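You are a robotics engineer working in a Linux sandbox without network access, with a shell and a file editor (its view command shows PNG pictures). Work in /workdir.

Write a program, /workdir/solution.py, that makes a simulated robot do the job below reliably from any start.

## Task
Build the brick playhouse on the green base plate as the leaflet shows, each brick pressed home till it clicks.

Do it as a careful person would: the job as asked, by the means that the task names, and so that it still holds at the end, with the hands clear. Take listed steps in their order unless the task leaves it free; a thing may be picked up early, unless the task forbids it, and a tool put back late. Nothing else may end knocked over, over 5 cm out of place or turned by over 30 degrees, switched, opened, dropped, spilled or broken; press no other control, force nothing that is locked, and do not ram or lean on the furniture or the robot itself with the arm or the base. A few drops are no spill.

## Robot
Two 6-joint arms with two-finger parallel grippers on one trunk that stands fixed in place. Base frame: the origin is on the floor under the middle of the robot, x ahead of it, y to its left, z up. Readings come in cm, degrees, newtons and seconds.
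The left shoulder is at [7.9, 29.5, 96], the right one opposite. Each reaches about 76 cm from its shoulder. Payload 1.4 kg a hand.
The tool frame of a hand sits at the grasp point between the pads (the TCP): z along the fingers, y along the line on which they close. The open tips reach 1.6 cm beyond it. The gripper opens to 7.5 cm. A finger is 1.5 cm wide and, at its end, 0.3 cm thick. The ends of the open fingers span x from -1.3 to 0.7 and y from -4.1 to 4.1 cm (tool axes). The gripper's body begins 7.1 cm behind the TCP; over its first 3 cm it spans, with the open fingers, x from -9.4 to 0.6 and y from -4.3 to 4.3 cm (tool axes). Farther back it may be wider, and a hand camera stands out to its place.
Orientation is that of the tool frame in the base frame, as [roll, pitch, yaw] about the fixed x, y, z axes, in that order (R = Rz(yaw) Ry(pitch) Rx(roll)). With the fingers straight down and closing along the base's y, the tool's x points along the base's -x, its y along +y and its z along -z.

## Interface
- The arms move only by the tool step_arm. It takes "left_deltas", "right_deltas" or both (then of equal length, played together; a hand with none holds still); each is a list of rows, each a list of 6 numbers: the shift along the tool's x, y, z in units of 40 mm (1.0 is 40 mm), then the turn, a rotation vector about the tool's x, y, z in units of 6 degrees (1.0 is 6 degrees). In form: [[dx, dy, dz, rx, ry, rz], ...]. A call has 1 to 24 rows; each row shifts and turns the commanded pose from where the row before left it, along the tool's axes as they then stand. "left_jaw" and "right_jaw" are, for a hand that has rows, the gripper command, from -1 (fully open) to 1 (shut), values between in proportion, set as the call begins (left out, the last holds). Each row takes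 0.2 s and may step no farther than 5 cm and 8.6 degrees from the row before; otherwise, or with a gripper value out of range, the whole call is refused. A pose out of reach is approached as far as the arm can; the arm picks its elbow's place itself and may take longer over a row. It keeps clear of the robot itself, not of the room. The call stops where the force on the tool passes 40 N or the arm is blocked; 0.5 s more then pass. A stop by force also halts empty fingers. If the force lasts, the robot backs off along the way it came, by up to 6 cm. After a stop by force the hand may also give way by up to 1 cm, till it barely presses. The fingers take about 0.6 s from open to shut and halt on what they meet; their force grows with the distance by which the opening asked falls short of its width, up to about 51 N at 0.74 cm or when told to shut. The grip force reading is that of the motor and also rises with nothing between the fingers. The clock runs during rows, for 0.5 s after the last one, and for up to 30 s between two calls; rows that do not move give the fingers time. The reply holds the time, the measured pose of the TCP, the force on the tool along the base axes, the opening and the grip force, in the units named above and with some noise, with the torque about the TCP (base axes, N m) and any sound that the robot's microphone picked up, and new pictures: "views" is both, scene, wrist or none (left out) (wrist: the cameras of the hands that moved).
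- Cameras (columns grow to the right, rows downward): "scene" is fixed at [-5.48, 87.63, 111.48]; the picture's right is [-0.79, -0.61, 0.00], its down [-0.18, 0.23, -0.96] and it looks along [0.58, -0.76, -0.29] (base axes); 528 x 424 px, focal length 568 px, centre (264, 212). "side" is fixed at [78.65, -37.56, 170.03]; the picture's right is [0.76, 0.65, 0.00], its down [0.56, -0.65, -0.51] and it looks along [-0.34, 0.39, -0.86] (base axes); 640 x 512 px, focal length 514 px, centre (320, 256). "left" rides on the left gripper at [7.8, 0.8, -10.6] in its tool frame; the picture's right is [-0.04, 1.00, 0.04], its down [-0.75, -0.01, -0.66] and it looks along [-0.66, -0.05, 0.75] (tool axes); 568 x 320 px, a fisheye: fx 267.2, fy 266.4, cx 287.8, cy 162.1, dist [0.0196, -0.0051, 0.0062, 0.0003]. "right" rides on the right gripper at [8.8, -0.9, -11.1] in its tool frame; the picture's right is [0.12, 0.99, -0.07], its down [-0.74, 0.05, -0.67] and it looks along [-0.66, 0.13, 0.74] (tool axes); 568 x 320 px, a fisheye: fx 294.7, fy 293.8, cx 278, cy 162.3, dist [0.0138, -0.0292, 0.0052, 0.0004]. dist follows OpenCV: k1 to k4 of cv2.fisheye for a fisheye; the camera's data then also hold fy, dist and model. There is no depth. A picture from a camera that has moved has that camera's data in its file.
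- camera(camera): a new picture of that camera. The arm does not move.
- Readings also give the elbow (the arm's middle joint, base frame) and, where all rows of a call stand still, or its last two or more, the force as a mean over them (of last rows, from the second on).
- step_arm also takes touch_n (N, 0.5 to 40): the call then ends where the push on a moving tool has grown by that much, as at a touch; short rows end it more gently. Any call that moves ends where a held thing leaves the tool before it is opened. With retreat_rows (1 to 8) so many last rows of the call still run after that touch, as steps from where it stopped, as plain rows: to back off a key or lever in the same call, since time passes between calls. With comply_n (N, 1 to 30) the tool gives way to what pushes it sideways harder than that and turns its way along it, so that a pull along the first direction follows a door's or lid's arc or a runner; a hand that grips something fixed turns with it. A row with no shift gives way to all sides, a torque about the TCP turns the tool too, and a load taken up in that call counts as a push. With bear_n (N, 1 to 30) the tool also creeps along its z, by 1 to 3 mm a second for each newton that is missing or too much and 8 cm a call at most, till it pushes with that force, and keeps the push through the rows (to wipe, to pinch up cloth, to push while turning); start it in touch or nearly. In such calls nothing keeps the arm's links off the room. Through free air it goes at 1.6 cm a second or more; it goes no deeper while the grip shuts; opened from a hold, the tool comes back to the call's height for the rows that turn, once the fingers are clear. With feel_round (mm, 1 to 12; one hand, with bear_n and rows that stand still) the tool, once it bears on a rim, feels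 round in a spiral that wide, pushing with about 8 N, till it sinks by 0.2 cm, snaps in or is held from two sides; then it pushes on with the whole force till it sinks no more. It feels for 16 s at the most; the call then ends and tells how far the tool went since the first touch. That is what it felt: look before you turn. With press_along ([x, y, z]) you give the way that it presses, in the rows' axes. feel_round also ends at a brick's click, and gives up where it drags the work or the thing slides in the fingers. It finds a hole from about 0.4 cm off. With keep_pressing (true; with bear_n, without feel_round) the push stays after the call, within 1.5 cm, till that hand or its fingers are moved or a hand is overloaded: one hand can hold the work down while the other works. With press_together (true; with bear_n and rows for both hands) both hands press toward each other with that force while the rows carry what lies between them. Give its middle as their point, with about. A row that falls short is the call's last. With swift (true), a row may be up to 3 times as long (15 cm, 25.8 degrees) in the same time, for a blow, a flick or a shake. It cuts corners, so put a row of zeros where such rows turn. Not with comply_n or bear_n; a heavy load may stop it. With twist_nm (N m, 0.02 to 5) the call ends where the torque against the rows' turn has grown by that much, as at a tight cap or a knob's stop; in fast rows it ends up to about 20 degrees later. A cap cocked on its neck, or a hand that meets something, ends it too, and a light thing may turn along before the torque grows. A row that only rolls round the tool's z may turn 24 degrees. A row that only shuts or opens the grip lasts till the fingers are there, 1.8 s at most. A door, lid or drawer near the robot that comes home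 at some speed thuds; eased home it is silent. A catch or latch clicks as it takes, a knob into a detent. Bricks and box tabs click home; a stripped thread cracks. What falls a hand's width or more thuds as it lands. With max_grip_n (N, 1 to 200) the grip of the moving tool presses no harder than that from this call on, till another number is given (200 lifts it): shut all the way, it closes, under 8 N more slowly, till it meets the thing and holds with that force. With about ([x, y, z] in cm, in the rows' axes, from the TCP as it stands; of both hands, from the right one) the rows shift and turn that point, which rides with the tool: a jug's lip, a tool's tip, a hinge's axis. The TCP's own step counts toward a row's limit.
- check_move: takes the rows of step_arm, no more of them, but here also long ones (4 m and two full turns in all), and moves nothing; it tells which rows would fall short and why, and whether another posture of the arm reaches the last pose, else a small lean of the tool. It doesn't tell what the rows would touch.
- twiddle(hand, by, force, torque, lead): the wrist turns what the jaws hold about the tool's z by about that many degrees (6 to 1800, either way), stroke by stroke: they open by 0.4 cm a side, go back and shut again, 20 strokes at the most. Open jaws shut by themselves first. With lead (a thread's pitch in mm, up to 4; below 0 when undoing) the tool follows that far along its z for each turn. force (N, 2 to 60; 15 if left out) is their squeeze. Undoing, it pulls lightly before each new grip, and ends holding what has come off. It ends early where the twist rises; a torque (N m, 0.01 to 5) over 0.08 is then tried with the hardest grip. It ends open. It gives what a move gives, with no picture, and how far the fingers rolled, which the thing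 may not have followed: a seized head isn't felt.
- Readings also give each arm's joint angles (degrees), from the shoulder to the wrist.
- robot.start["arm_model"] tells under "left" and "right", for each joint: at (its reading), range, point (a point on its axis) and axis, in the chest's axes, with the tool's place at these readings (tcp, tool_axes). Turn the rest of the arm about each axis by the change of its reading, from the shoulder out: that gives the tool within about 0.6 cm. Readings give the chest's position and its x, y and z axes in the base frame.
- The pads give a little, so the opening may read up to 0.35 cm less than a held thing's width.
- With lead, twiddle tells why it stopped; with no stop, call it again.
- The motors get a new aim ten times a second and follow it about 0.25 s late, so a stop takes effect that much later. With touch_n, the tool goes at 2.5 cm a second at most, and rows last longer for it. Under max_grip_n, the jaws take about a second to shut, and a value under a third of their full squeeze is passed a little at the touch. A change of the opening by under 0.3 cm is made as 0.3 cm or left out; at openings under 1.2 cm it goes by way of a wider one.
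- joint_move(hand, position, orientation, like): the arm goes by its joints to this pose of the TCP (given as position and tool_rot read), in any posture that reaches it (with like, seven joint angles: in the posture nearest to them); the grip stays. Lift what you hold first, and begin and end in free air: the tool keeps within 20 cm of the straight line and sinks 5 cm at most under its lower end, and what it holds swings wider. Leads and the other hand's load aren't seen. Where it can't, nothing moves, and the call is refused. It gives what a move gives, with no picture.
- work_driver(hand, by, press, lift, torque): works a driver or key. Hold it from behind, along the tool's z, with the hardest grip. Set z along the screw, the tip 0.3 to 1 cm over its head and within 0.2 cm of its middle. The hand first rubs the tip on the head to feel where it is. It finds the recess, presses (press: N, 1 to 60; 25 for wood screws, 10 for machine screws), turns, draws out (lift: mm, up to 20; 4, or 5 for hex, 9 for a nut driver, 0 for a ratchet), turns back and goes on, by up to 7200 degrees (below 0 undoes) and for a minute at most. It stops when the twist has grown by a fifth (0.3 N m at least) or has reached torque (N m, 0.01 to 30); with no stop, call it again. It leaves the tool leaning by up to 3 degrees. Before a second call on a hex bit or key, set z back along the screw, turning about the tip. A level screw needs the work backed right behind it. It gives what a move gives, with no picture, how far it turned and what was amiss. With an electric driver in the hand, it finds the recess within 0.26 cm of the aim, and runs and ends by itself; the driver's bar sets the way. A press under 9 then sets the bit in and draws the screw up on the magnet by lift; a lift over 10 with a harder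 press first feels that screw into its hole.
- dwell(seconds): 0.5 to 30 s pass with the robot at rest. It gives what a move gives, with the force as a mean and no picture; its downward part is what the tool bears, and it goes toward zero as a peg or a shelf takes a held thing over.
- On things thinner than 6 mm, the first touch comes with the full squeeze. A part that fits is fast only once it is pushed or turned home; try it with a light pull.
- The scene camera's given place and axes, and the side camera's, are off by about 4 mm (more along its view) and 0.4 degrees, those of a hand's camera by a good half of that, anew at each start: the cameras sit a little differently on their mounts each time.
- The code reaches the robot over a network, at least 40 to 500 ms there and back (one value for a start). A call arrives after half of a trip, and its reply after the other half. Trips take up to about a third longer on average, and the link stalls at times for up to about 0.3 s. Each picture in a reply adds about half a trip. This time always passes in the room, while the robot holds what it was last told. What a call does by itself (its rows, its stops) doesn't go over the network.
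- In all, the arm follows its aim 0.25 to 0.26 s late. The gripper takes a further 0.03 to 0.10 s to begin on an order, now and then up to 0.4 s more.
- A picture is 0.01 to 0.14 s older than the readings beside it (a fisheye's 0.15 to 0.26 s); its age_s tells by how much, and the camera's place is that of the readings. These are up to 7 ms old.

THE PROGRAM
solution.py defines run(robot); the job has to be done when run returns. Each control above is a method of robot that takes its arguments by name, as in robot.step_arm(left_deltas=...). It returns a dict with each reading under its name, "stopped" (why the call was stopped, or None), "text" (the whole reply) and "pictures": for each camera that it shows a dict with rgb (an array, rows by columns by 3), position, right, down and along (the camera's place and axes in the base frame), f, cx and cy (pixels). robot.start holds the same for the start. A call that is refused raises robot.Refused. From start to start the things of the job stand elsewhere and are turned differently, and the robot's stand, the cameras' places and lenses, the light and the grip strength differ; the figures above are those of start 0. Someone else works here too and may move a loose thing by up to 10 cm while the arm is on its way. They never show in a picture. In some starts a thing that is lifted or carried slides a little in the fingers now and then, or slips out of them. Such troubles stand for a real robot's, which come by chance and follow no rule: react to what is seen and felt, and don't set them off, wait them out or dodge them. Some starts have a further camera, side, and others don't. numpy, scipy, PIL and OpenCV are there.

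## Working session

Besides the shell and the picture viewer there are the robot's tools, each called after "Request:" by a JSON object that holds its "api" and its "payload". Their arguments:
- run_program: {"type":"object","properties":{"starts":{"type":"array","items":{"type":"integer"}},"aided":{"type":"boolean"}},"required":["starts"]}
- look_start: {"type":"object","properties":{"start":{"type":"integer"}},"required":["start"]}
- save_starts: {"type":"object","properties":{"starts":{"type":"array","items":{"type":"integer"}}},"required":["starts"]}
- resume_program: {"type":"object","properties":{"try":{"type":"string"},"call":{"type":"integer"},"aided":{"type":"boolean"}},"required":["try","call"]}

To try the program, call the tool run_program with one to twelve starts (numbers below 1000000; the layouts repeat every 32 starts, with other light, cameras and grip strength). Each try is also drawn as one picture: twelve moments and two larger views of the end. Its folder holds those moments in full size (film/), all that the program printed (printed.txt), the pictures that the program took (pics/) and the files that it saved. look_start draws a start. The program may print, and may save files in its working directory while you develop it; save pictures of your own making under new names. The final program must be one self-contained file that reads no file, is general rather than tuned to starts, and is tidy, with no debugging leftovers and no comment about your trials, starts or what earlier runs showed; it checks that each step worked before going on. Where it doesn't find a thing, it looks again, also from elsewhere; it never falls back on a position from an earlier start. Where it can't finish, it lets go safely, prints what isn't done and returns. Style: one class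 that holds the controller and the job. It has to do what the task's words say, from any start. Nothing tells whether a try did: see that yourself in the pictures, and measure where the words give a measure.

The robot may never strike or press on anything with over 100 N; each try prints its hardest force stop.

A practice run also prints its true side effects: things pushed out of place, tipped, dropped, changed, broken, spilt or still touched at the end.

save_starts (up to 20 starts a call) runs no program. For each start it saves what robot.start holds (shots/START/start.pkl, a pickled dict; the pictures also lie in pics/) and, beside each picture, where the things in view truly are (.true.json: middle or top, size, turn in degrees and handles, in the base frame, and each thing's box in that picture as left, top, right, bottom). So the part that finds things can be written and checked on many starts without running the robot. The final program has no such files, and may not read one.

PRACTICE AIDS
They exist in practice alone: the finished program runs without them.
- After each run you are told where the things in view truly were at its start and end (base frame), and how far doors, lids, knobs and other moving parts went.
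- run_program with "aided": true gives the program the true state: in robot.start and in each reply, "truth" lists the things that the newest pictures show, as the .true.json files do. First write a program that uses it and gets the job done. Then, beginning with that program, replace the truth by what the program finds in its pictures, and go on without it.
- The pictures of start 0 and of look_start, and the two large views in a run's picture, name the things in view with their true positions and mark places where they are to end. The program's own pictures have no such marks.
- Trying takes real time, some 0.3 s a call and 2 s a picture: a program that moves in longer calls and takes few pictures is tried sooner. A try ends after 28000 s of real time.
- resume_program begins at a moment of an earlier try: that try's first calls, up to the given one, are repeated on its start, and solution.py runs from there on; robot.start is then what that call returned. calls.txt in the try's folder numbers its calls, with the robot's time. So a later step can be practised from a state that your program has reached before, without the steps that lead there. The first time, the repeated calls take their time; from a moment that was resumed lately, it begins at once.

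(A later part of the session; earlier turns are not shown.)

```bash
cd /workdir && ls -la . dev dev/src runs
```

```text
.:
total 40
drwxr-xr-x  8 agent agent 4096 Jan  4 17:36 .
drwxr-xr-x 22 root  root  4096 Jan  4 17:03 ..
drwxr-xr-x  4 agent agent 4096 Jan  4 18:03 dev
drwxr-xr-x  2 agent agent 4096 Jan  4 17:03 pics
drwxr-xr-x 13 agent agent 4096 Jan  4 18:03 runs
drwxr-xr-x 42 agent agent 4096 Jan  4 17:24 shots
-rw-r--r--  1 agent agent 1504 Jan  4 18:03 solution.py
drwxr-xr-x  3 agent agent 4096 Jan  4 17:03 start0
drwxr-xr-x  2 agent agent 4096 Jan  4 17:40 v

dev:
total 53088
drwxr-xr-x 4 agent agent     4096 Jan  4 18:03 .
drwxr-xr-x 8 agent agent     4096 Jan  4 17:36 ..
drwxr-xr-x 2 agent agent     4096 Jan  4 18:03 __pycache__
-rw-r--r-- 1 agent agent 54310146 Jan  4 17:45 cal.pkl
-rw-r--r-- 1 agent agent     1208 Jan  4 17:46 cal1.py
-rw-r--r-- 1 agent agent     1131 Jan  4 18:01 fing.py
-rw-r--r-- 1 agent agent     1750 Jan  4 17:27 kin.py
-rw-r--r-- 1 agent agent     2752 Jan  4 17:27 lab.py
-rw-r--r-- 1 agent agent     1440 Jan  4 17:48 lab2.py
-rw-r--r-- 1 agent agent      476 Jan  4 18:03 lab3.py
-rw-r--r-- 1 agent agent      897 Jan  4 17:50 sheet.py
drwxr-xr-x 3 agent agent     4096 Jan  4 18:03 src
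-rw-r--r-- 1 agent agent     3034 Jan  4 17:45 vis0.py

dev/src:
total 20
drwxr-xr-x 3 agent agent 4096 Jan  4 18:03 .
drwxr-xr-x 4 agent agent 4096 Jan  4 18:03 ..
drwxr-xr-x 2 agent agent 4096 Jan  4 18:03 __pycache__
-rw-r--r-- 1 agent agent 4978 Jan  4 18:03 a_geom.py

runs:
total 52
drwxr-xr-x 13 agent agent 4096 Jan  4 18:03 .
drwxr-xr-x  8 agent agent 4096 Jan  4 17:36 ..
drwxr-xr-x  4 agent agent 4096 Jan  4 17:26 003_start0
drwxr-xr-x  4 agent agent 4096 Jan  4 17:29 004_start3
drwxr-xr-x  4 agent agent 4096 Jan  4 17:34 005_start35
drwxr-xr-x  4 agent agent 4096 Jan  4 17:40 006_start12
drwxr-xr-x  4 agent agent 4096 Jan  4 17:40 006_start14
drwxr-xr-x  4 agent agent 4096 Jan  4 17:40 006_start5
drwxr-xr-x  4 agent agent 4096 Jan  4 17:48 007_start5
drwxr-xr-x  4 agent agent 4096 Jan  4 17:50 008_start5
drwxr-xr-x  4 agent agent 4096 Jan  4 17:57 009_start5
drwxr-xr-x  4 agent agent 4096 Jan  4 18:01 010_start5
drwxr-xr-x  4 agent agent 4096 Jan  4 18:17 011_start5
```

```bash
cd /workdir && cat dev/src/a_geom.py && cat dev/lab.py
```

```text
"""Builds the brick playhouse of the leaflet on the green base plate.

Lengths are in cm, angles in degrees, forces in newtons; poses are 4 x 4 matrices.
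"""
import itertools
from types import SimpleNamespace as Record

import cv2
import numpy as np
from scipy import ndimage
from scipy.optimize import least_squares
from scipy.spatial import ConvexHull
from scipy.spatial.transform import Rotation

X, Y, Z = np.eye(3)


# ---------------------------------------------------------------- poses

def shift(x, y=None, z=None):
    """The pose(s) that only shift, by a vector or by three numbers."""
    offset = np.asarray(x if y is None else (x, y, z), float)
    pose = np.tile(np.eye(4), offset.shape[:-1] + (1, 1))
    pose[..., :3, 3] = offset
    return pose


def turn(axis, degrees=1.0):
    """The pose(s) that only turn, by the rotation vector axis * degrees."""
    vector = np.radians(np.asarray(axis, float) * np.asarray(degrees, float)[..., None])
    pose = shift(np.zeros_like(vector))
    matrix = Rotation.from_rotvec(vector.reshape(-1, 3)).as_matrix()
    pose[..., :3, :3] = matrix.reshape(vector.shape + (3,))
    return pose


def up(height):
    return shift(np.multiply.outer(height, Z))


def inv(pose):
    return np.linalg.inv(pose)


def nudge(step):
    """The pose of six numbers: a shift and a rotation vector."""
    step = np.asarray(step, float)
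    return shift(step[..., :3]) @ turn(step[..., 3:])


def step_of(pose):
    """The inverse of nudge."""
    vector = Rotation.from_matrix(pose[..., :3, :3]).as_rotvec(degrees=True)
    return np.concatenate([pose[..., :3, 3], vector], axis=-1)


def apply(pose, points):
    return points @ np.swapaxes(pose[..., :3, :3], -1, -2) + pose[..., None, :3, 3]


def norm(vectors):
    return np.linalg.norm(vectors, axis=-1)


def unit(vectors):
    return vectors / np.maximum(norm(vectors), 1e-9)[..., None]


def heading(vector):
    return np.degrees(np.arctan2(vector[..., 1], vector[..., 0]))


def lean(pose):
    """The angle between a pose's z and the vertical."""
    return np.degrees(np.arccos(np.clip(pose[..., 2, 2], -1, 1)))


def grid(*axes):
    return np.array(list(itertools.product(*axes)), float).reshape(-1, len(axes))


# ---------------------------------------------------------------- the arms

SIDE = {'left': 1, 'right': -1}
OTHER = {'left': 'right', 'right': 'left'}
SHOULDER = {hand: np.array([6.0, 30.0 * side, 96.0]) for hand, side in SIDE.items()}
SHOULDER_OUT, UPPER_ARM, FOREARM, WRIST_DROP = 2.0, 26.4, (24.5, 0.0, 6.0), 7.4
WRIST_TO_TOOL = np.array([4.4, 0.0, 16.63])
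JOINT_LOW = np.array([-140, -60, 30, -84, 8, -114])
JOINT_HIGH = np.array([140, 110, 168, 84, 172, 114])
JOINT_SPRING = np.array([80.0, 80.0, 80.0, 10.0, 10.0, 10.0])      # N m per radian
FINGERS_DOWN = turn(Y, 180)
TIP, FULL_GAP = 1.6, 7.5


def tool_pose(hand, joints):
    """Forward kinematics."""
    side, q = SIDE[hand], np.moveaxis(np.asarray(joints, float), -1, 0)
    return (shift(SHOULDER[hand]) @ turn(Z, -side * q[0]) @ shift(SHOULDER_OUT, 0, 0)
            @ turn(Y, q[1]) @ up(UPPER_ARM) @ turn(Y, q[2] - 90) @ shift(FOREARM)
            @ turn(Y, q[3] - 90) @ up(-WRIST_DROP) @ turn(X, side * (q[4] - 90))
            @ turn(Z, side * q[5]) @ FINGERS_DOWN @ shift(WRIST_TO_TOOL))


def joints_for(hand, pose):
    """Inverse kinematics with the elbow up; a pose beyond reach gives a stretched arm."""
    side = SIDE[hand]
    wrist = pose[..., :3, 3] - pose[..., :3, :3] @ WRIST_TO_TOOL - SHOULDER[hand]
    swing = heading(wrist)
    m = turn(Z, -swing) @ pose @ FINGERS_DOWN
    pitch = np.arctan2(m[..., 0, 2], m[..., 2, 2])
    out = norm(wrist[..., :2]) - SHOULDER_OUT + WRIST_DROP * np.sin(pitch)
    rise = wrist[..., 2] + WRIST_DROP * np.cos(pitch)
    fore = norm(FOREARM)
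    bend = np.arccos(np.clip((out ** 2 + rise ** 2 - UPPER_ARM ** 2 - fore ** 2)
                             / (2 * UPPER_ARM * fore), -1, 1))
    shoulder = np.arctan2(out, rise) - np.arctan2(fore * np.sin(bend), UPPER_ARM + fore * np.cos(bend))
    elbow = bend + np.arctan2(FOREARM[2], FOREARM[0])
    return np.degrees(np.stack([
        -side * np.radians(swing), shoulder, elbow, pitch - shoulder - elbow + np.pi,
        np.pi / 2 - side * np.arcsin(np.clip(m[..., 1, 2], -1, 1)),
        side * np.arctan2(m[..., 1, 0], m[..., 1, 1])], axis=-1))


def slack(hand, pose):
    """How far the nearest joint is from its end at a pose; below zero it is out of reach."""
    joints = joints_for(hand, pose)
    return np.minimum(joints - JOINT_LOW, JOINT_HIGH - joints).min(axis=-1)


def pushing_aim(hand, pose, point, force):
    """The aim at which the joints' springs, held at pose, push with force at a point of the tool."""
    joints = joints_for(hand, pose)
    places = apply(tool_pose(hand, joints + 0.01 * np.eye(7, 6)), point[None])[:, 0]
    levers = (places[:6] - places[6]) / np.radians(0.01) / 100
    return tool_pose(hand, joints + np.degrees(levers @ force / JOINT_SPRING))
"""Helpers for experiments only."""
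import numpy as np, pickle, cv2
from scipy.spatial.transform import Rotation as Rot
from kin import turn, pose, inv, chain
np.set_printoptions(precision=2, suppress=True, linewidth=170)
X,Y,Z=np.eye(3)
DOWN=np.diag([-1.,1,-1])
SIDE={'left':1,'right':-1}
LIM=np.array([[-148,173],[-88,118],[2,175],[-88,88],[2,178],[-118,118]],float)
def ik(h,T):
    s=SIDE[h]; R=T[:3,:3]; W=T[:3,3]-R@[4.4,0,16.63]-[6,30*s,96]
    az=np.arctan2(W[1],W[0]); M=turn(Z,-np.degrees(az))@R@DOWN
    phi=np.arctan2(M[0,2],M[2,2]); a5=np.arcsin(-M[1,2]); a6=np.arctan2(M[1,0],M[1,1])
    r=np.hypot(W[0],W[1])-2+7.4*np.sin(phi); z=W[2]+7.4*np.cos(phi)
    L1,L2=26.4,np.hypot(24.5,6); d=np.hypot(r,z)
    c=(d*d-L1*L1-L2*L2)/(2*L1*L2)
    if abs(c)>1: return None
    e=np.arccos(c); q2=np.arctan2(r,z)-np.arctan2(L2*np.sin(e),L1+L2*np.cos(e))
    q3=e+np.arctan2(6,24.5)
    return np.degrees([-s*az,q2,q3,phi-q2-q3+np.pi,np.pi/2+s*a5,s*a6])
def ok(h,T,m=2):
    q=ik(h,T); return q is not None and (q>LIM[:,0]+m).all() and (q<LIM[:,1]-m).all() and q[2]>25
def reading(r,h): return pose(Rot.from_euler('xyz',r[h+'_tool_rot'],degrees=True).as_matrix(),r[h+'_position'])
def campose(c): return pose(np.array([c['right'],c['down'],c['along']]).T,c['position'])
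def rv(R): return np.degrees(Rot.from_matrix(R[:3,:3]).as_rotvec())
def joints(r,h): return np.delete(np.array(r[h+'_joint angles']),2)
class Lab:
    def __init__(s,robot):
        s.robot=robot; s.r=robot.start
        s.cmd={h:reading(s.r,h) for h in SIDE}; s.log=[]
    def go(s,h,T,still=1,step=3,quiet=False,**k):
        T0=s.cmd[h]; d=T[:3,3]-T0[:3,3]; w=rv(inv(T0)@T)
        n=int(max(1,np.ceil(np.linalg.norm(d)/step),np.ceil(np.linalg.norm(w)/8)))
        rows=[];Rc=T0[:3,:3]
        for i in range(n):
            rows.append([float(x) for x in list(Rc.T@d/n/4)+list(w/n/6)])
            Rc=Rc@Rot.from_rotvec(np.radians(w/n)).as_matrix()
        rows+=[[0.]*6]*still
        if 'jaw' in k: k[h+'_jaw']=k.pop('jaw')
        while len(rows)>24:
            s.robot.step_arm(**{h+'_deltas':rows[:20]}); rows=rows[20:]
        r=s.r=s.robot.step_arm(**{h+'_deltas':rows},**k)
        s.cmd[h]=T.copy(); M=reading(r,h); q=ik(h,T)
        if not quiet: print('t',r['time'],T[:3,3],'err',M[:3,3]-T[:3,3],rv(M@inv(T)).round(1),'dq',None if q is None else (joints(r,h)-q).round(1),'F',r[h+'_wrist_force'],'gap',r[h+'_finger_gap'],r['stopped'],s.extra(r))
        s.log.append(dict(h=h,cmd=T.copy(),r=r))
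        return r
    def extra(s,r):
        return {k:v for k,v in r.items() if not(k in('stopped','text','time','truth','pictures') or k.startswith(('chest','left_','right_')) or 'joints allow' in k)}
    def save(s,name='log.pkl'): pickle.dump(s.log,open(name,'wb'))
```

```bash
cd /workdir && cat dev/vis0.py dev/cal1.py dev/lab2.py dev/lab3.py dev/sheet.py; cat solution.py
```

```text
from lab import *
from scipy.optimize import least_squares
from scipy import ndimage as ndi
def proj(c,P):
    r=np.hypot(P[...,0],P[...,1])+1e-9; th=np.arctan2(r,P[...,2]); t2=th*th; k=c['dist']
    d=th*(1+t2*(k[0]+t2*(k[1]+t2*(k[2]+t2*k[3]))))/r
    return np.stack([P[...,0]*d*c['f']+c['cx'],P[...,1]*d*c['fy']+c['cy']],-1)
def ap(T,P): return P@T[:3,:3].T+T[:3,3]
def ex(v): return pose(Rot.from_rotvec(np.radians(v[3:])).as_matrix(),v[:3])
def lg(T): return np.r_[T[:3,3],rv(T)]
S=16
yy,xx=np.mgrid[-8:9,-8:9]/S; rr=np.hypot(xx,yy)
ring=np.exp(-((rr-.37)/.07)**2); hole=1/(1+np.exp((rr-.25)/.03)); K=(ring/ring.sum()-hole/hole.sum()).astype('f4')
def plate_fit(c,T):
    """T: plate (origin: centre of stud tops) in camera"""
    g=np.mgrid[-14*S:14*S,-14*S:14*S]/S; P=np.stack([g[1],g[0],0*g[0]],-1)
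    img=c['rgb'].astype('f4')
    for it in range(2):
        uv=proj(c,ap(T,P)).astype('f4'); w=cv2.remap(img,uv[...,0],uv[...,1],cv2.INTER_LINEAR)
        b=cv2.GaussianBlur(w,(0,0),3); green=(b[...,1]>1.4*b[...,0]+5)&(b[...,1]>1.15*b[...,2]+5)
        resp=cv2.filter2D(np.log(w[...,1]+10),-1,K)
        pk=(resp==ndi.maximum_filter(resp,15))&(resp>.12)&ndi.binary_erosion(green,iterations=7)
        y,x=np.nonzero(pk)
        if len(x)<12: return None
        dx=(resp[y,x+1]-resp[y,x-1])/2/(2*resp[y,x]-resp[y,x+1]-resp[y,x-1]); dy=(resp[y+1,x]-resp[y-1,x])/2/(2*resp[y,x]-resp[y+1,x]-resp[y-1,x])
        p=np.c_[x+dx,y+dy]/S-14; pix=proj(c,ap(T,np.c_[p,0*x]))
        seed=p[np.argmin(np.linalg.norm(p-p.mean(0),axis=1))]; d=np.linalg.norm(p-seed,axis=1)
        q=p-seed+(np.floor(seed/1.6)+.5)*1.6
        for rad in (2.7,4,6,9,20):
            G=(np.floor(q/1.6)+.5)*1.6; m=(d<rad)&(np.linalg.norm(G-q,axis=1)<(.5 if rad<3 else .3))
            if m.sum()<5: return None
            if rad<5: q=np.c_[p,np.ones(len(p))]@np.linalg.lstsq(np.c_[p[m],np.ones(m.sum())],G[m],rcond=None)[0]
            else: q=cv2.perspectiveTransform(p[None],cv2.findHomography(p[m],G[m])[0])[0]
        G=G[m]; pix=pix[m]
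        sh=max(((i*1.6,j*1.6) for i in range(-2,3) for j in range(-2,3)),key=lambda s:(abs(G+s)<[8,6.4]).all(1).sum()-.01*np.hypot(*s))
        G=np.c_[G+sh,0*G[:,0]]
        r=least_squares(lambda v:(proj(c,ap(T@ex(v),G))-pix).ravel(),np.zeros(6),loss='soft_l1',f_scale=.3)
        T=T@ex(r.x)
    return T,len(G),np.median(abs(r.fun))*1.48,G,pix
if __name__=='__main__':
  out={}
  for s in (5,12,14):
    L=pickle.load(open(f'../runs/006_start{s}/log.pkl','rb')); t=L[0]['r']['truth'][0]
    B=pose(turn(Z,t['yaw']),np.array(t['centre'])+[0,0,.53])
    for l in L:
        if not l['r']['pictures']: continue
        h=l['h']; c=l['r']['pictures'][h]; C=campose(c); f=plate_fit(c,inv(C)@B)
        if f is None or f[1]<25: continue
        M=reading(l['r'],h); Tt=B@inv(f[0])@inv(C)@M
        out.setdefault((s,h),[]).append((joints(l['r'],h),M,C,f,B,c))
        if s==5: print(s,h,f[1],'%.2f'%f[2],joints(l['r'],h).round(),'dp',Tt[:3,3]-M[:3,3],'dR tool',rv(inv(M)@Tt))
  pickle.dump(out,open('cal.pkl','wb'))
from vis0 import *
out=pickle.load(open('cal.pkl','rb'))
for (s,h),D in out.items():
    D=[d for d in D if d[3][2]<.18 and np.linalg.norm((d[4]@inv(d[3][0])@inv(d[2])@d[1])[:3,3]-d[1][:3,3])<1.1]
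    def res(v,full=False):
        R=[]
        for q,M,C,f,B,c in D:
            A=turn(Z,-SIDE[h]*q[0]); ph=q[1]+q[2]+q[3]-180; A5=A@turn(Y,ph)
            w=A@[0,v[1],v[2]]+A5[:,0]*v[0]
            T=pose(Rot.from_rotvec(np.radians(w)).as_matrix()@M[:3,:3],M[:3,3]+A@v[3:6])
            Tm=B@ex([0,0,0,0,0,v[12]])@inv(f[0])@inv(C)@M
            e=lg(inv(T@ex(v[6:12]))@Tm); R.append(e)
        R=np.array(R)
        return R if full else np.r_[(R/[.03,.03,.03,.15,.15,.15]).ravel(),v/[3,3,3,.5,.5,.5,.5,.5,.5,.5,.5,3,.3]]
    r=least_squares(res,np.zeros(13),loss='soft_l1'); R=res(r.x,True)
    print(s,h,len(D),'rot',r.x[:3],'pos',r.x[3:6],'cam',r.x[6:12],'rms',np.sqrt((R**2).mean(0)))
    if s==5 and h=='right':
        for d,e in zip(D,R): print('   ',d[0].round(),e)
L=pickle.load(open('../runs/006_start5/log.pkl','rb'))
prev=None
for l in L[5:22]:
    q=ik(l['h'],l['cmd']); M=reading(l['r'],l['h'])
    if prev is not None: print((q-prev).round(0),ik(l['h'],M)-q,M[:3,3]-l['cmd'][:3,3])
    prev=q
from vis0 import *
CAL={'left':([-.97,-1.49,.92],[-.12,.07,-.05],-.43),'right':([-1.7,-.16,.08],[-.08,-.15,-.1],2.45)}
def true(h,M):
    q=ik(h,M); v,p,roll=CAL[h]
    A=turn(Z,-SIDE[h]*q[0]); A5=A@turn(Y,q[1]+q[2]+q[3]-180)
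    w=A@[0,v[1],v[2]]+A5[:,0]*v[0]
    return pose(Rot.from_rotvec(np.radians(w)).as_matrix()@M[:3,:3]@turn(Z,roll),M[:3,3]+A@p)
def untrue(h,T):
    M=T
    for i in range(3): M=M@inv(true(h,M))@T
    return M
def up(z): return pose(None,[0,0,z])
class Lab2(Lab):
    def now(s,h): return true(h,reading(s.r,h))
    def to(s,h,T,n=1,**k):
        M=untrue(h,T); assert ok(h,M)
        for i in range(n):
            s.cmd[h]=reading(s.r,h)
            if i and np.linalg.norm(s.cmd[h][:2,3]-M[:2,3])<.04: break
            s.go(h,M,quiet=True,**k)
        return s.r
    def by(s,h,d,**k):
        s.cmd[h]=reading(s.r,h); return s.go(h,pose(None,d)@s.cmd[h],quiet=True,**k)
    def raw(s,h,rows,**k):
        if 'jaw' in k: k[h+'_jaw']=k.pop('jaw')
        s.r=s.robot.step_arm(**{h+'_deltas':rows},**k); s.log.append(dict(h=h,r=s.r)); return s.r
    def tell(s,h,tag,*idx):
        r=s.r; T=s.now(h)
        print(tag,r['time'],T[:3,3],'F',r.get(h+'_mean force',r[h+'_wrist_force']),'gap',r[h+'_finger_gap'],r[h+'_gripper_force'],r['stopped'] or '',s.extra(r) or '',*[(r['truth'][i]['centre'],r['truth'][i]['yaw'],r['truth'][i]['tilt']) for i in idx])
def jaw(g): return float(np.clip(1-g/3.75,-1,1))
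Z6=[0.]*6
import sys; sys.path.insert(0,'/workdir/dev/src')
from lab2 import *
import a_geom as g
class Lab3(Lab2):
    def aim(s,h,M,**k): return s.go(h,M,quiet=True,**k)
    def servo(s,h,T,tol=.04,n=6):
        M=untrue(h,T)
        for i in range(n):
            N=reading(s.r,h); d=M[:3,3]-N[:3,3]
            if np.linalg.norm(d[:2])<tol and abs(d[2])<.12: break
            A=s.cmd[h].copy(); A[:3,3]+=d; A[:3,:3]=M[:3,:3]
            s.aim(h,A,step=.5,still=0)
        return i
import sys,glob,cv2,numpy as np
# sheet.py rundir i,j,k|a:b [cols] [x0,y0,x1,y1] [zoom]
fs=[f for f in sorted(glob.glob(sys.argv[1]+'/pics/*.png'),key=lambda f:int(f.split('/')[-1].split('_')[0])) if '/000_' not in f]
a=sys.argv[2]; idx=list(range(len(fs)))[slice(*[int(x) if x else None for x in a.split(':')])] if ':' in a else [int(x) for x in a.split(',')]
cols=int(sys.argv[3]) if len(sys.argv)>3 else 3
ims=[]
for i in idx:
    im=cv2.imread(fs[i])
    if im.shape[0]!=320: im=cv2.resize(im,(568,320))
    if len(sys.argv)>4:
        x0,y0,x1,y1=map(int,sys.argv[4].split(',')); z=float(sys.argv[5]); im=cv2.resize(im[y0:y1,x0:x1],None,fx=z,fy=z,interpolation=cv2.INTER_CUBIC)
    cv2.putText(im,str(i),(3,16),0,.55,(255,0,255),2); ims.append(im)
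while len(ims)%cols: ims.append(ims[0]*0)
cv2.imwrite('/workdir/v/a.png',np.vstack([np.hstack(ims[i:i+cols]) for i in range(0,len(ims),cols)]))
import sys; sys.path.insert(0,'/workdir/dev')
from lab3 import *
def run(robot):
    L=Lab3(robot); h='left'; z0=74.2
    G=pose(DOWN,[0,0,.7+1.6]); pt=np.array([0,0,2.3])
    def rel():
        t=L.r['truth']; P=pose(turn(Z,t[0]['yaw']),t[0]['centre'][:2]+[z0]); D=P@pose(turn(Z,90),[-4.8,2.4,.64])
        return D,(np.array(t[1]['centre'])-D[:3,3]-[0,0,1.17]).round(1)
    rng=np.random.default_rng(1)
    for r,wig in [(r,w) for w in ((3,0),(3,1.5),(3,2.5),(1.5,1.5)) for r in (.1,.2,.3,.4)]:
        a=rng.uniform(0,6.28); D=rel()[0]
        E=pose(None,[r*np.cos(a),r*np.sin(a)+.08,0])@D
        L.aim(h,untrue(h,up(1.8)@E@G),step=1); L.aim(h,untrue(h,up(.65)@E@G),step=.5); n=L.servo(h,up(.65)@E@G)
        o=rel()[1]; p0=L.now(h)[:3,3]; A0=L.cmd[h]; M=up(-.25)@A0
        L.aim(h,g.pushing_aim(h,M,pt,np.array([0,0,-wig[0]])),step=.3); p1=L.now(h)[:3,3]; o1=rel()[1]
        if wig[1]:
            A=L.cmd[h]; rows=[]
            for i in range(24):
                f=wig[1]*min(1,(i+1)/10,(23-i)/8); B=g.pushing_aim(h,M,pt,np.array([f*np.cos(i*.9),f*np.sin(i*.9),-wig[0]]))
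                rows.append([float(x) for x in lg(inv(A)@B)/[4,4,4,6,6,6]]); A=B
            L.raw(h,rows); L.cmd[h]=A
        p2=L.now(h)[:3,3]; o2=rel()[1]
        L.aim(h,g.pushing_aim(h,M,pt,np.array([0,0,-9])),step=.5,still=2)
        print(r,wig,n,'over',o,'touch',p1-p0,'wig',p2-p0,o2,'9N',L.now(h)[:3,3]-p0,rel()[1],'z %.2f'%L.now(h)[2,3],L.r['left_mean force'][2],L.r.get('heard',''))
        L.aim(h,A0,step=1)
```

View /workdir/start0/pics/000_side.png

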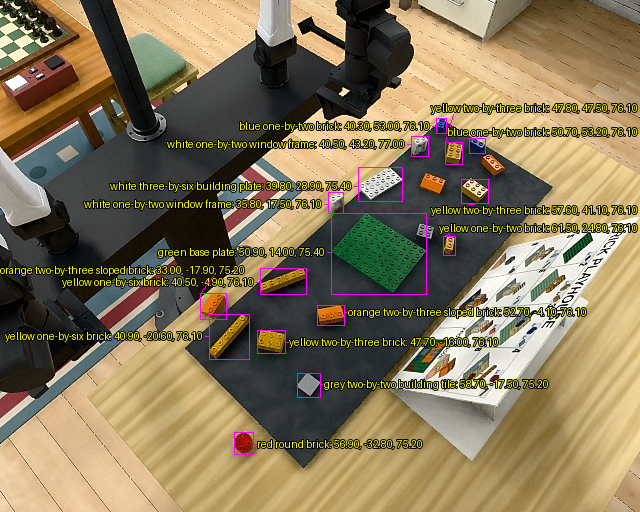

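View /workdir/start0/pics/000_scene.png

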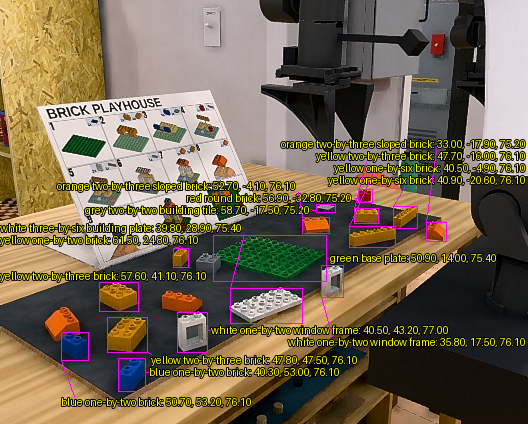

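```bash
cd /workdir && python dev/sheet.py runs/006_start5 0:52:3 3 && ls runs/006_start5/pics | wc -l && cat shots/5/pics/*side*.true.json | head -c 2500
```

```text
114
{"time_s": 0.0, "things": [{"name": "green base plate", "centre": [42.1, 5.0, 74.7], "size": [16.0, 12.8, 1.1], "yaw": -90.0, "tilt": 0, "foot_top_z": [74.2, 75.3], "box": [309, 303, 401, 363]}, {"name": "yellow two-by-three brick", "centre": [45.8, 40.3, 75.4], "size": [4.8, 3.2, 2.3], "yaw": -121.0, "tilt": 0, "foot_top_z": [74.2, 76.5], "box": [541, 339, 577, 370]}, {"name": "yellow two-by-three brick", "centre": [30.4, -4.9, 75.4], "size": [4.8, 3.2, 2.3], "yaw": 169.0, "tilt": 0, "foot_top_z": [74.2, 76.5], "box": [295, 270, 317, 295]}, {"name": "yellow one-by-two brick", "centre": [40.2, 42.9, 75.4], "size": [3.2, 1.6, 2.3], "yaw": -54.0, "tilt": 0, "foot_top_z": [74.2, 76.5], "box": [554, 320, 576, 340]}, {"name": "grey two-by-two building tile", "centre": [50.1, -22.4, 74.5], "size": [3.2, 3.2, 0.6], "yaw": -177.0, "tilt": 0, "foot_top_z": [74.2, 74.8], "box": [185, 352, 207, 369]}, {"name": "blue one-by-two brick", "centre": [30.0, 38.8, 75.4], "size": [3.2, 1.6, 2.3], "yaw": 171.0, "tilt": 0, "foot_top_z": [74.2, 76.5], "box": [523, 280, 535, 299]}, {"name": "blue one-by-two brick", "centre": [32.2, 8.4, 75.4], "size": [3.2, 1.6, 2.3], "yaw": 154.0, "tilt": 0, "foot_top_z": [74.2, 76.5], "box": [366, 282, 380, 301]}, {"name": "yellow one-by-six brick", "centre": [30.1, -36.1, 75.4], "size": [9.6, 1.6, 2.3], "yaw": 7.0, "tilt": 0, "foot_top_z": [74.2, 76.5], "box": [142, 255, 160, 296]}, {"name": "red round brick", "centre": [26.6, -25.5, 75.4], "size": [3.2, 3.2, 2.3], "yaw": 116.0, "tilt": 0, "foot_top_z": [74.2, 76.5], "box": [198, 256, 215, 274]}, {"name": "yellow one-by-six brick", "centre":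 [31.0, -13.8, 75.4], "size": [9.6, 1.6, 2.3], "yaw": 82.0, "tilt": 0, "foot_top_z": [74.2, 76.5], "box": [236, 274, 285, 292]}, {"name": "white one-by-two window frame", "centre": [30.9, 31.3, 76.3], "size": [3.2, 1.6, 4.3], "yaw": 91.0, "tilt": 0, "foot_top_z": [74.2, 78.5], "box": [481, 277, 503, 298]}, {"name": "white one-by-two window frame", "centre": [45.4, -10.0, 76.3], "size": [3.2, 1.6, 4.3], "yaw": 35.0, "tilt": 0, "foot_top_z": [74.2, 78.5], "box": [261, 322, 279, 351]}, {"name": "white three-by-six building plate", "centre": [35.0, 22.5, 74.7], "size": [9.6, 4.8, 1.1], "yaw": 82.0, "tilt": 0, "foot_top_z": [74.2, 75.3], "box": [421, 294, 473, 321]}, {"name": "yellow two-by-three brick", "centre": [38.6, -47.4, 74.5], "size": [4.8, 3.2, 2.3], "yaw": 88.0, "tilt": 0, "foot_top_z": [73.3, 75.6], "box": [64, 297, 97, 317]}, {"name": "orange two-by
```

View /workdir/v/a.png

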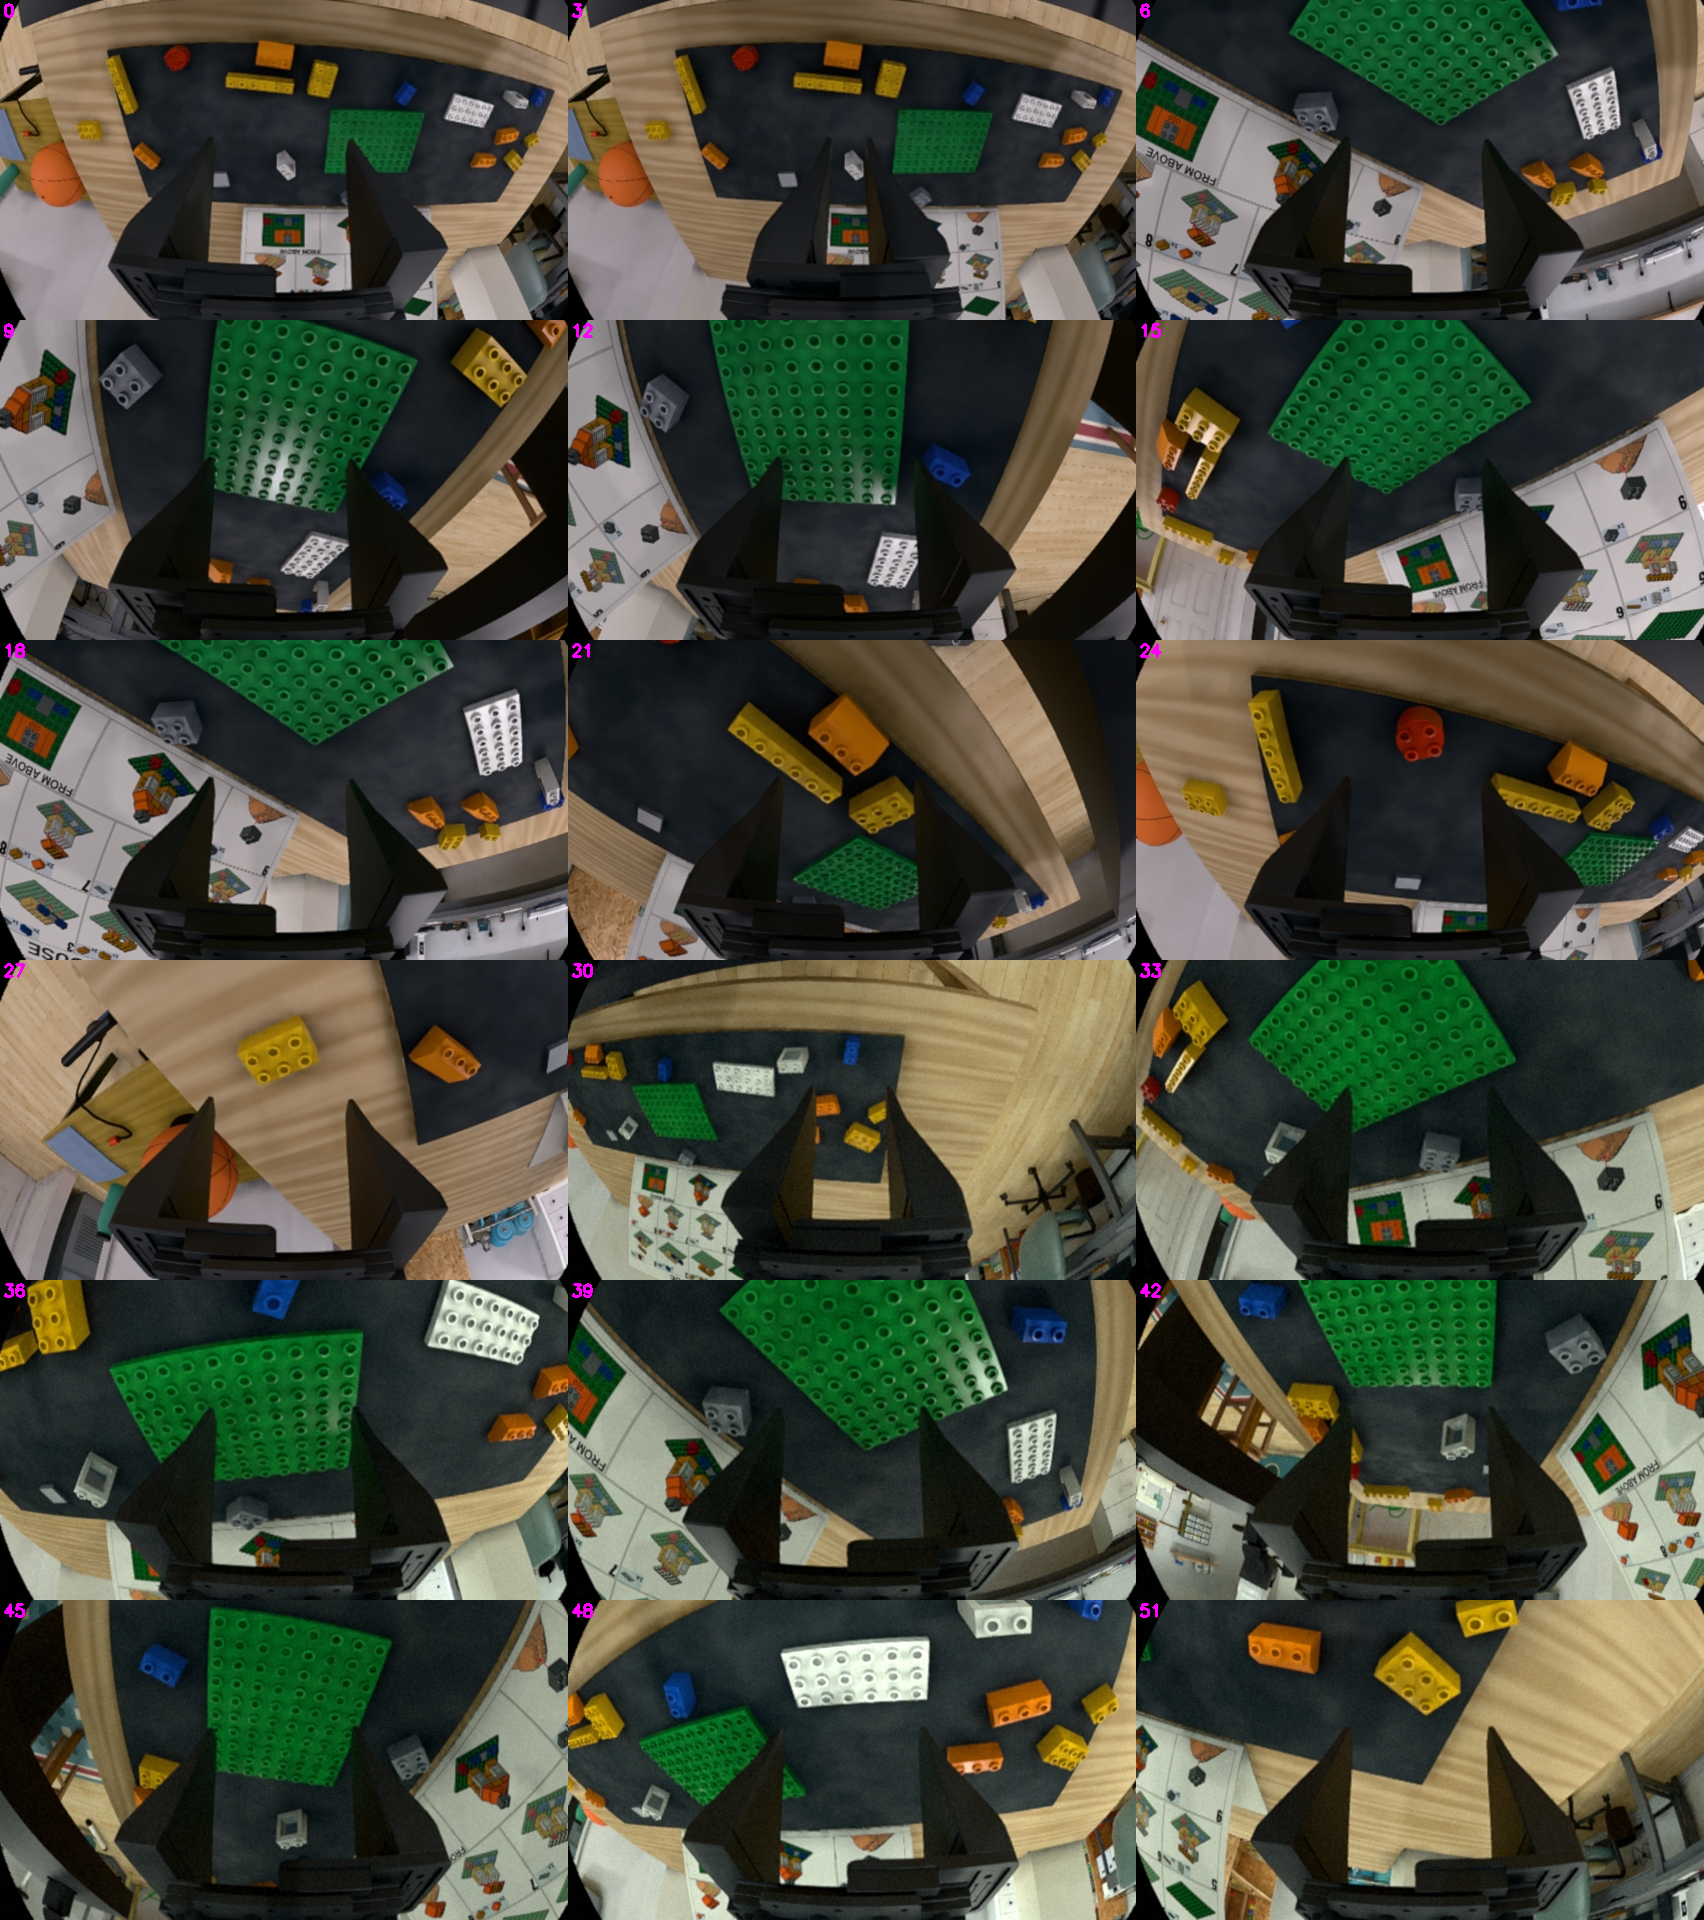

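```bash
cd /workdir && ls runs/008_start5/pics/*.png | wc -l && python dev/sheet.py runs/008_start5 0,1,2,3,4,5 2 150,40,430,230 3.2 && cp v/a.png v/b.png && python dev/sheet.py runs/006_start14 22,23,24,25,48,49,50,51 2 100,0,460,170 2.5
```

```text
19
```

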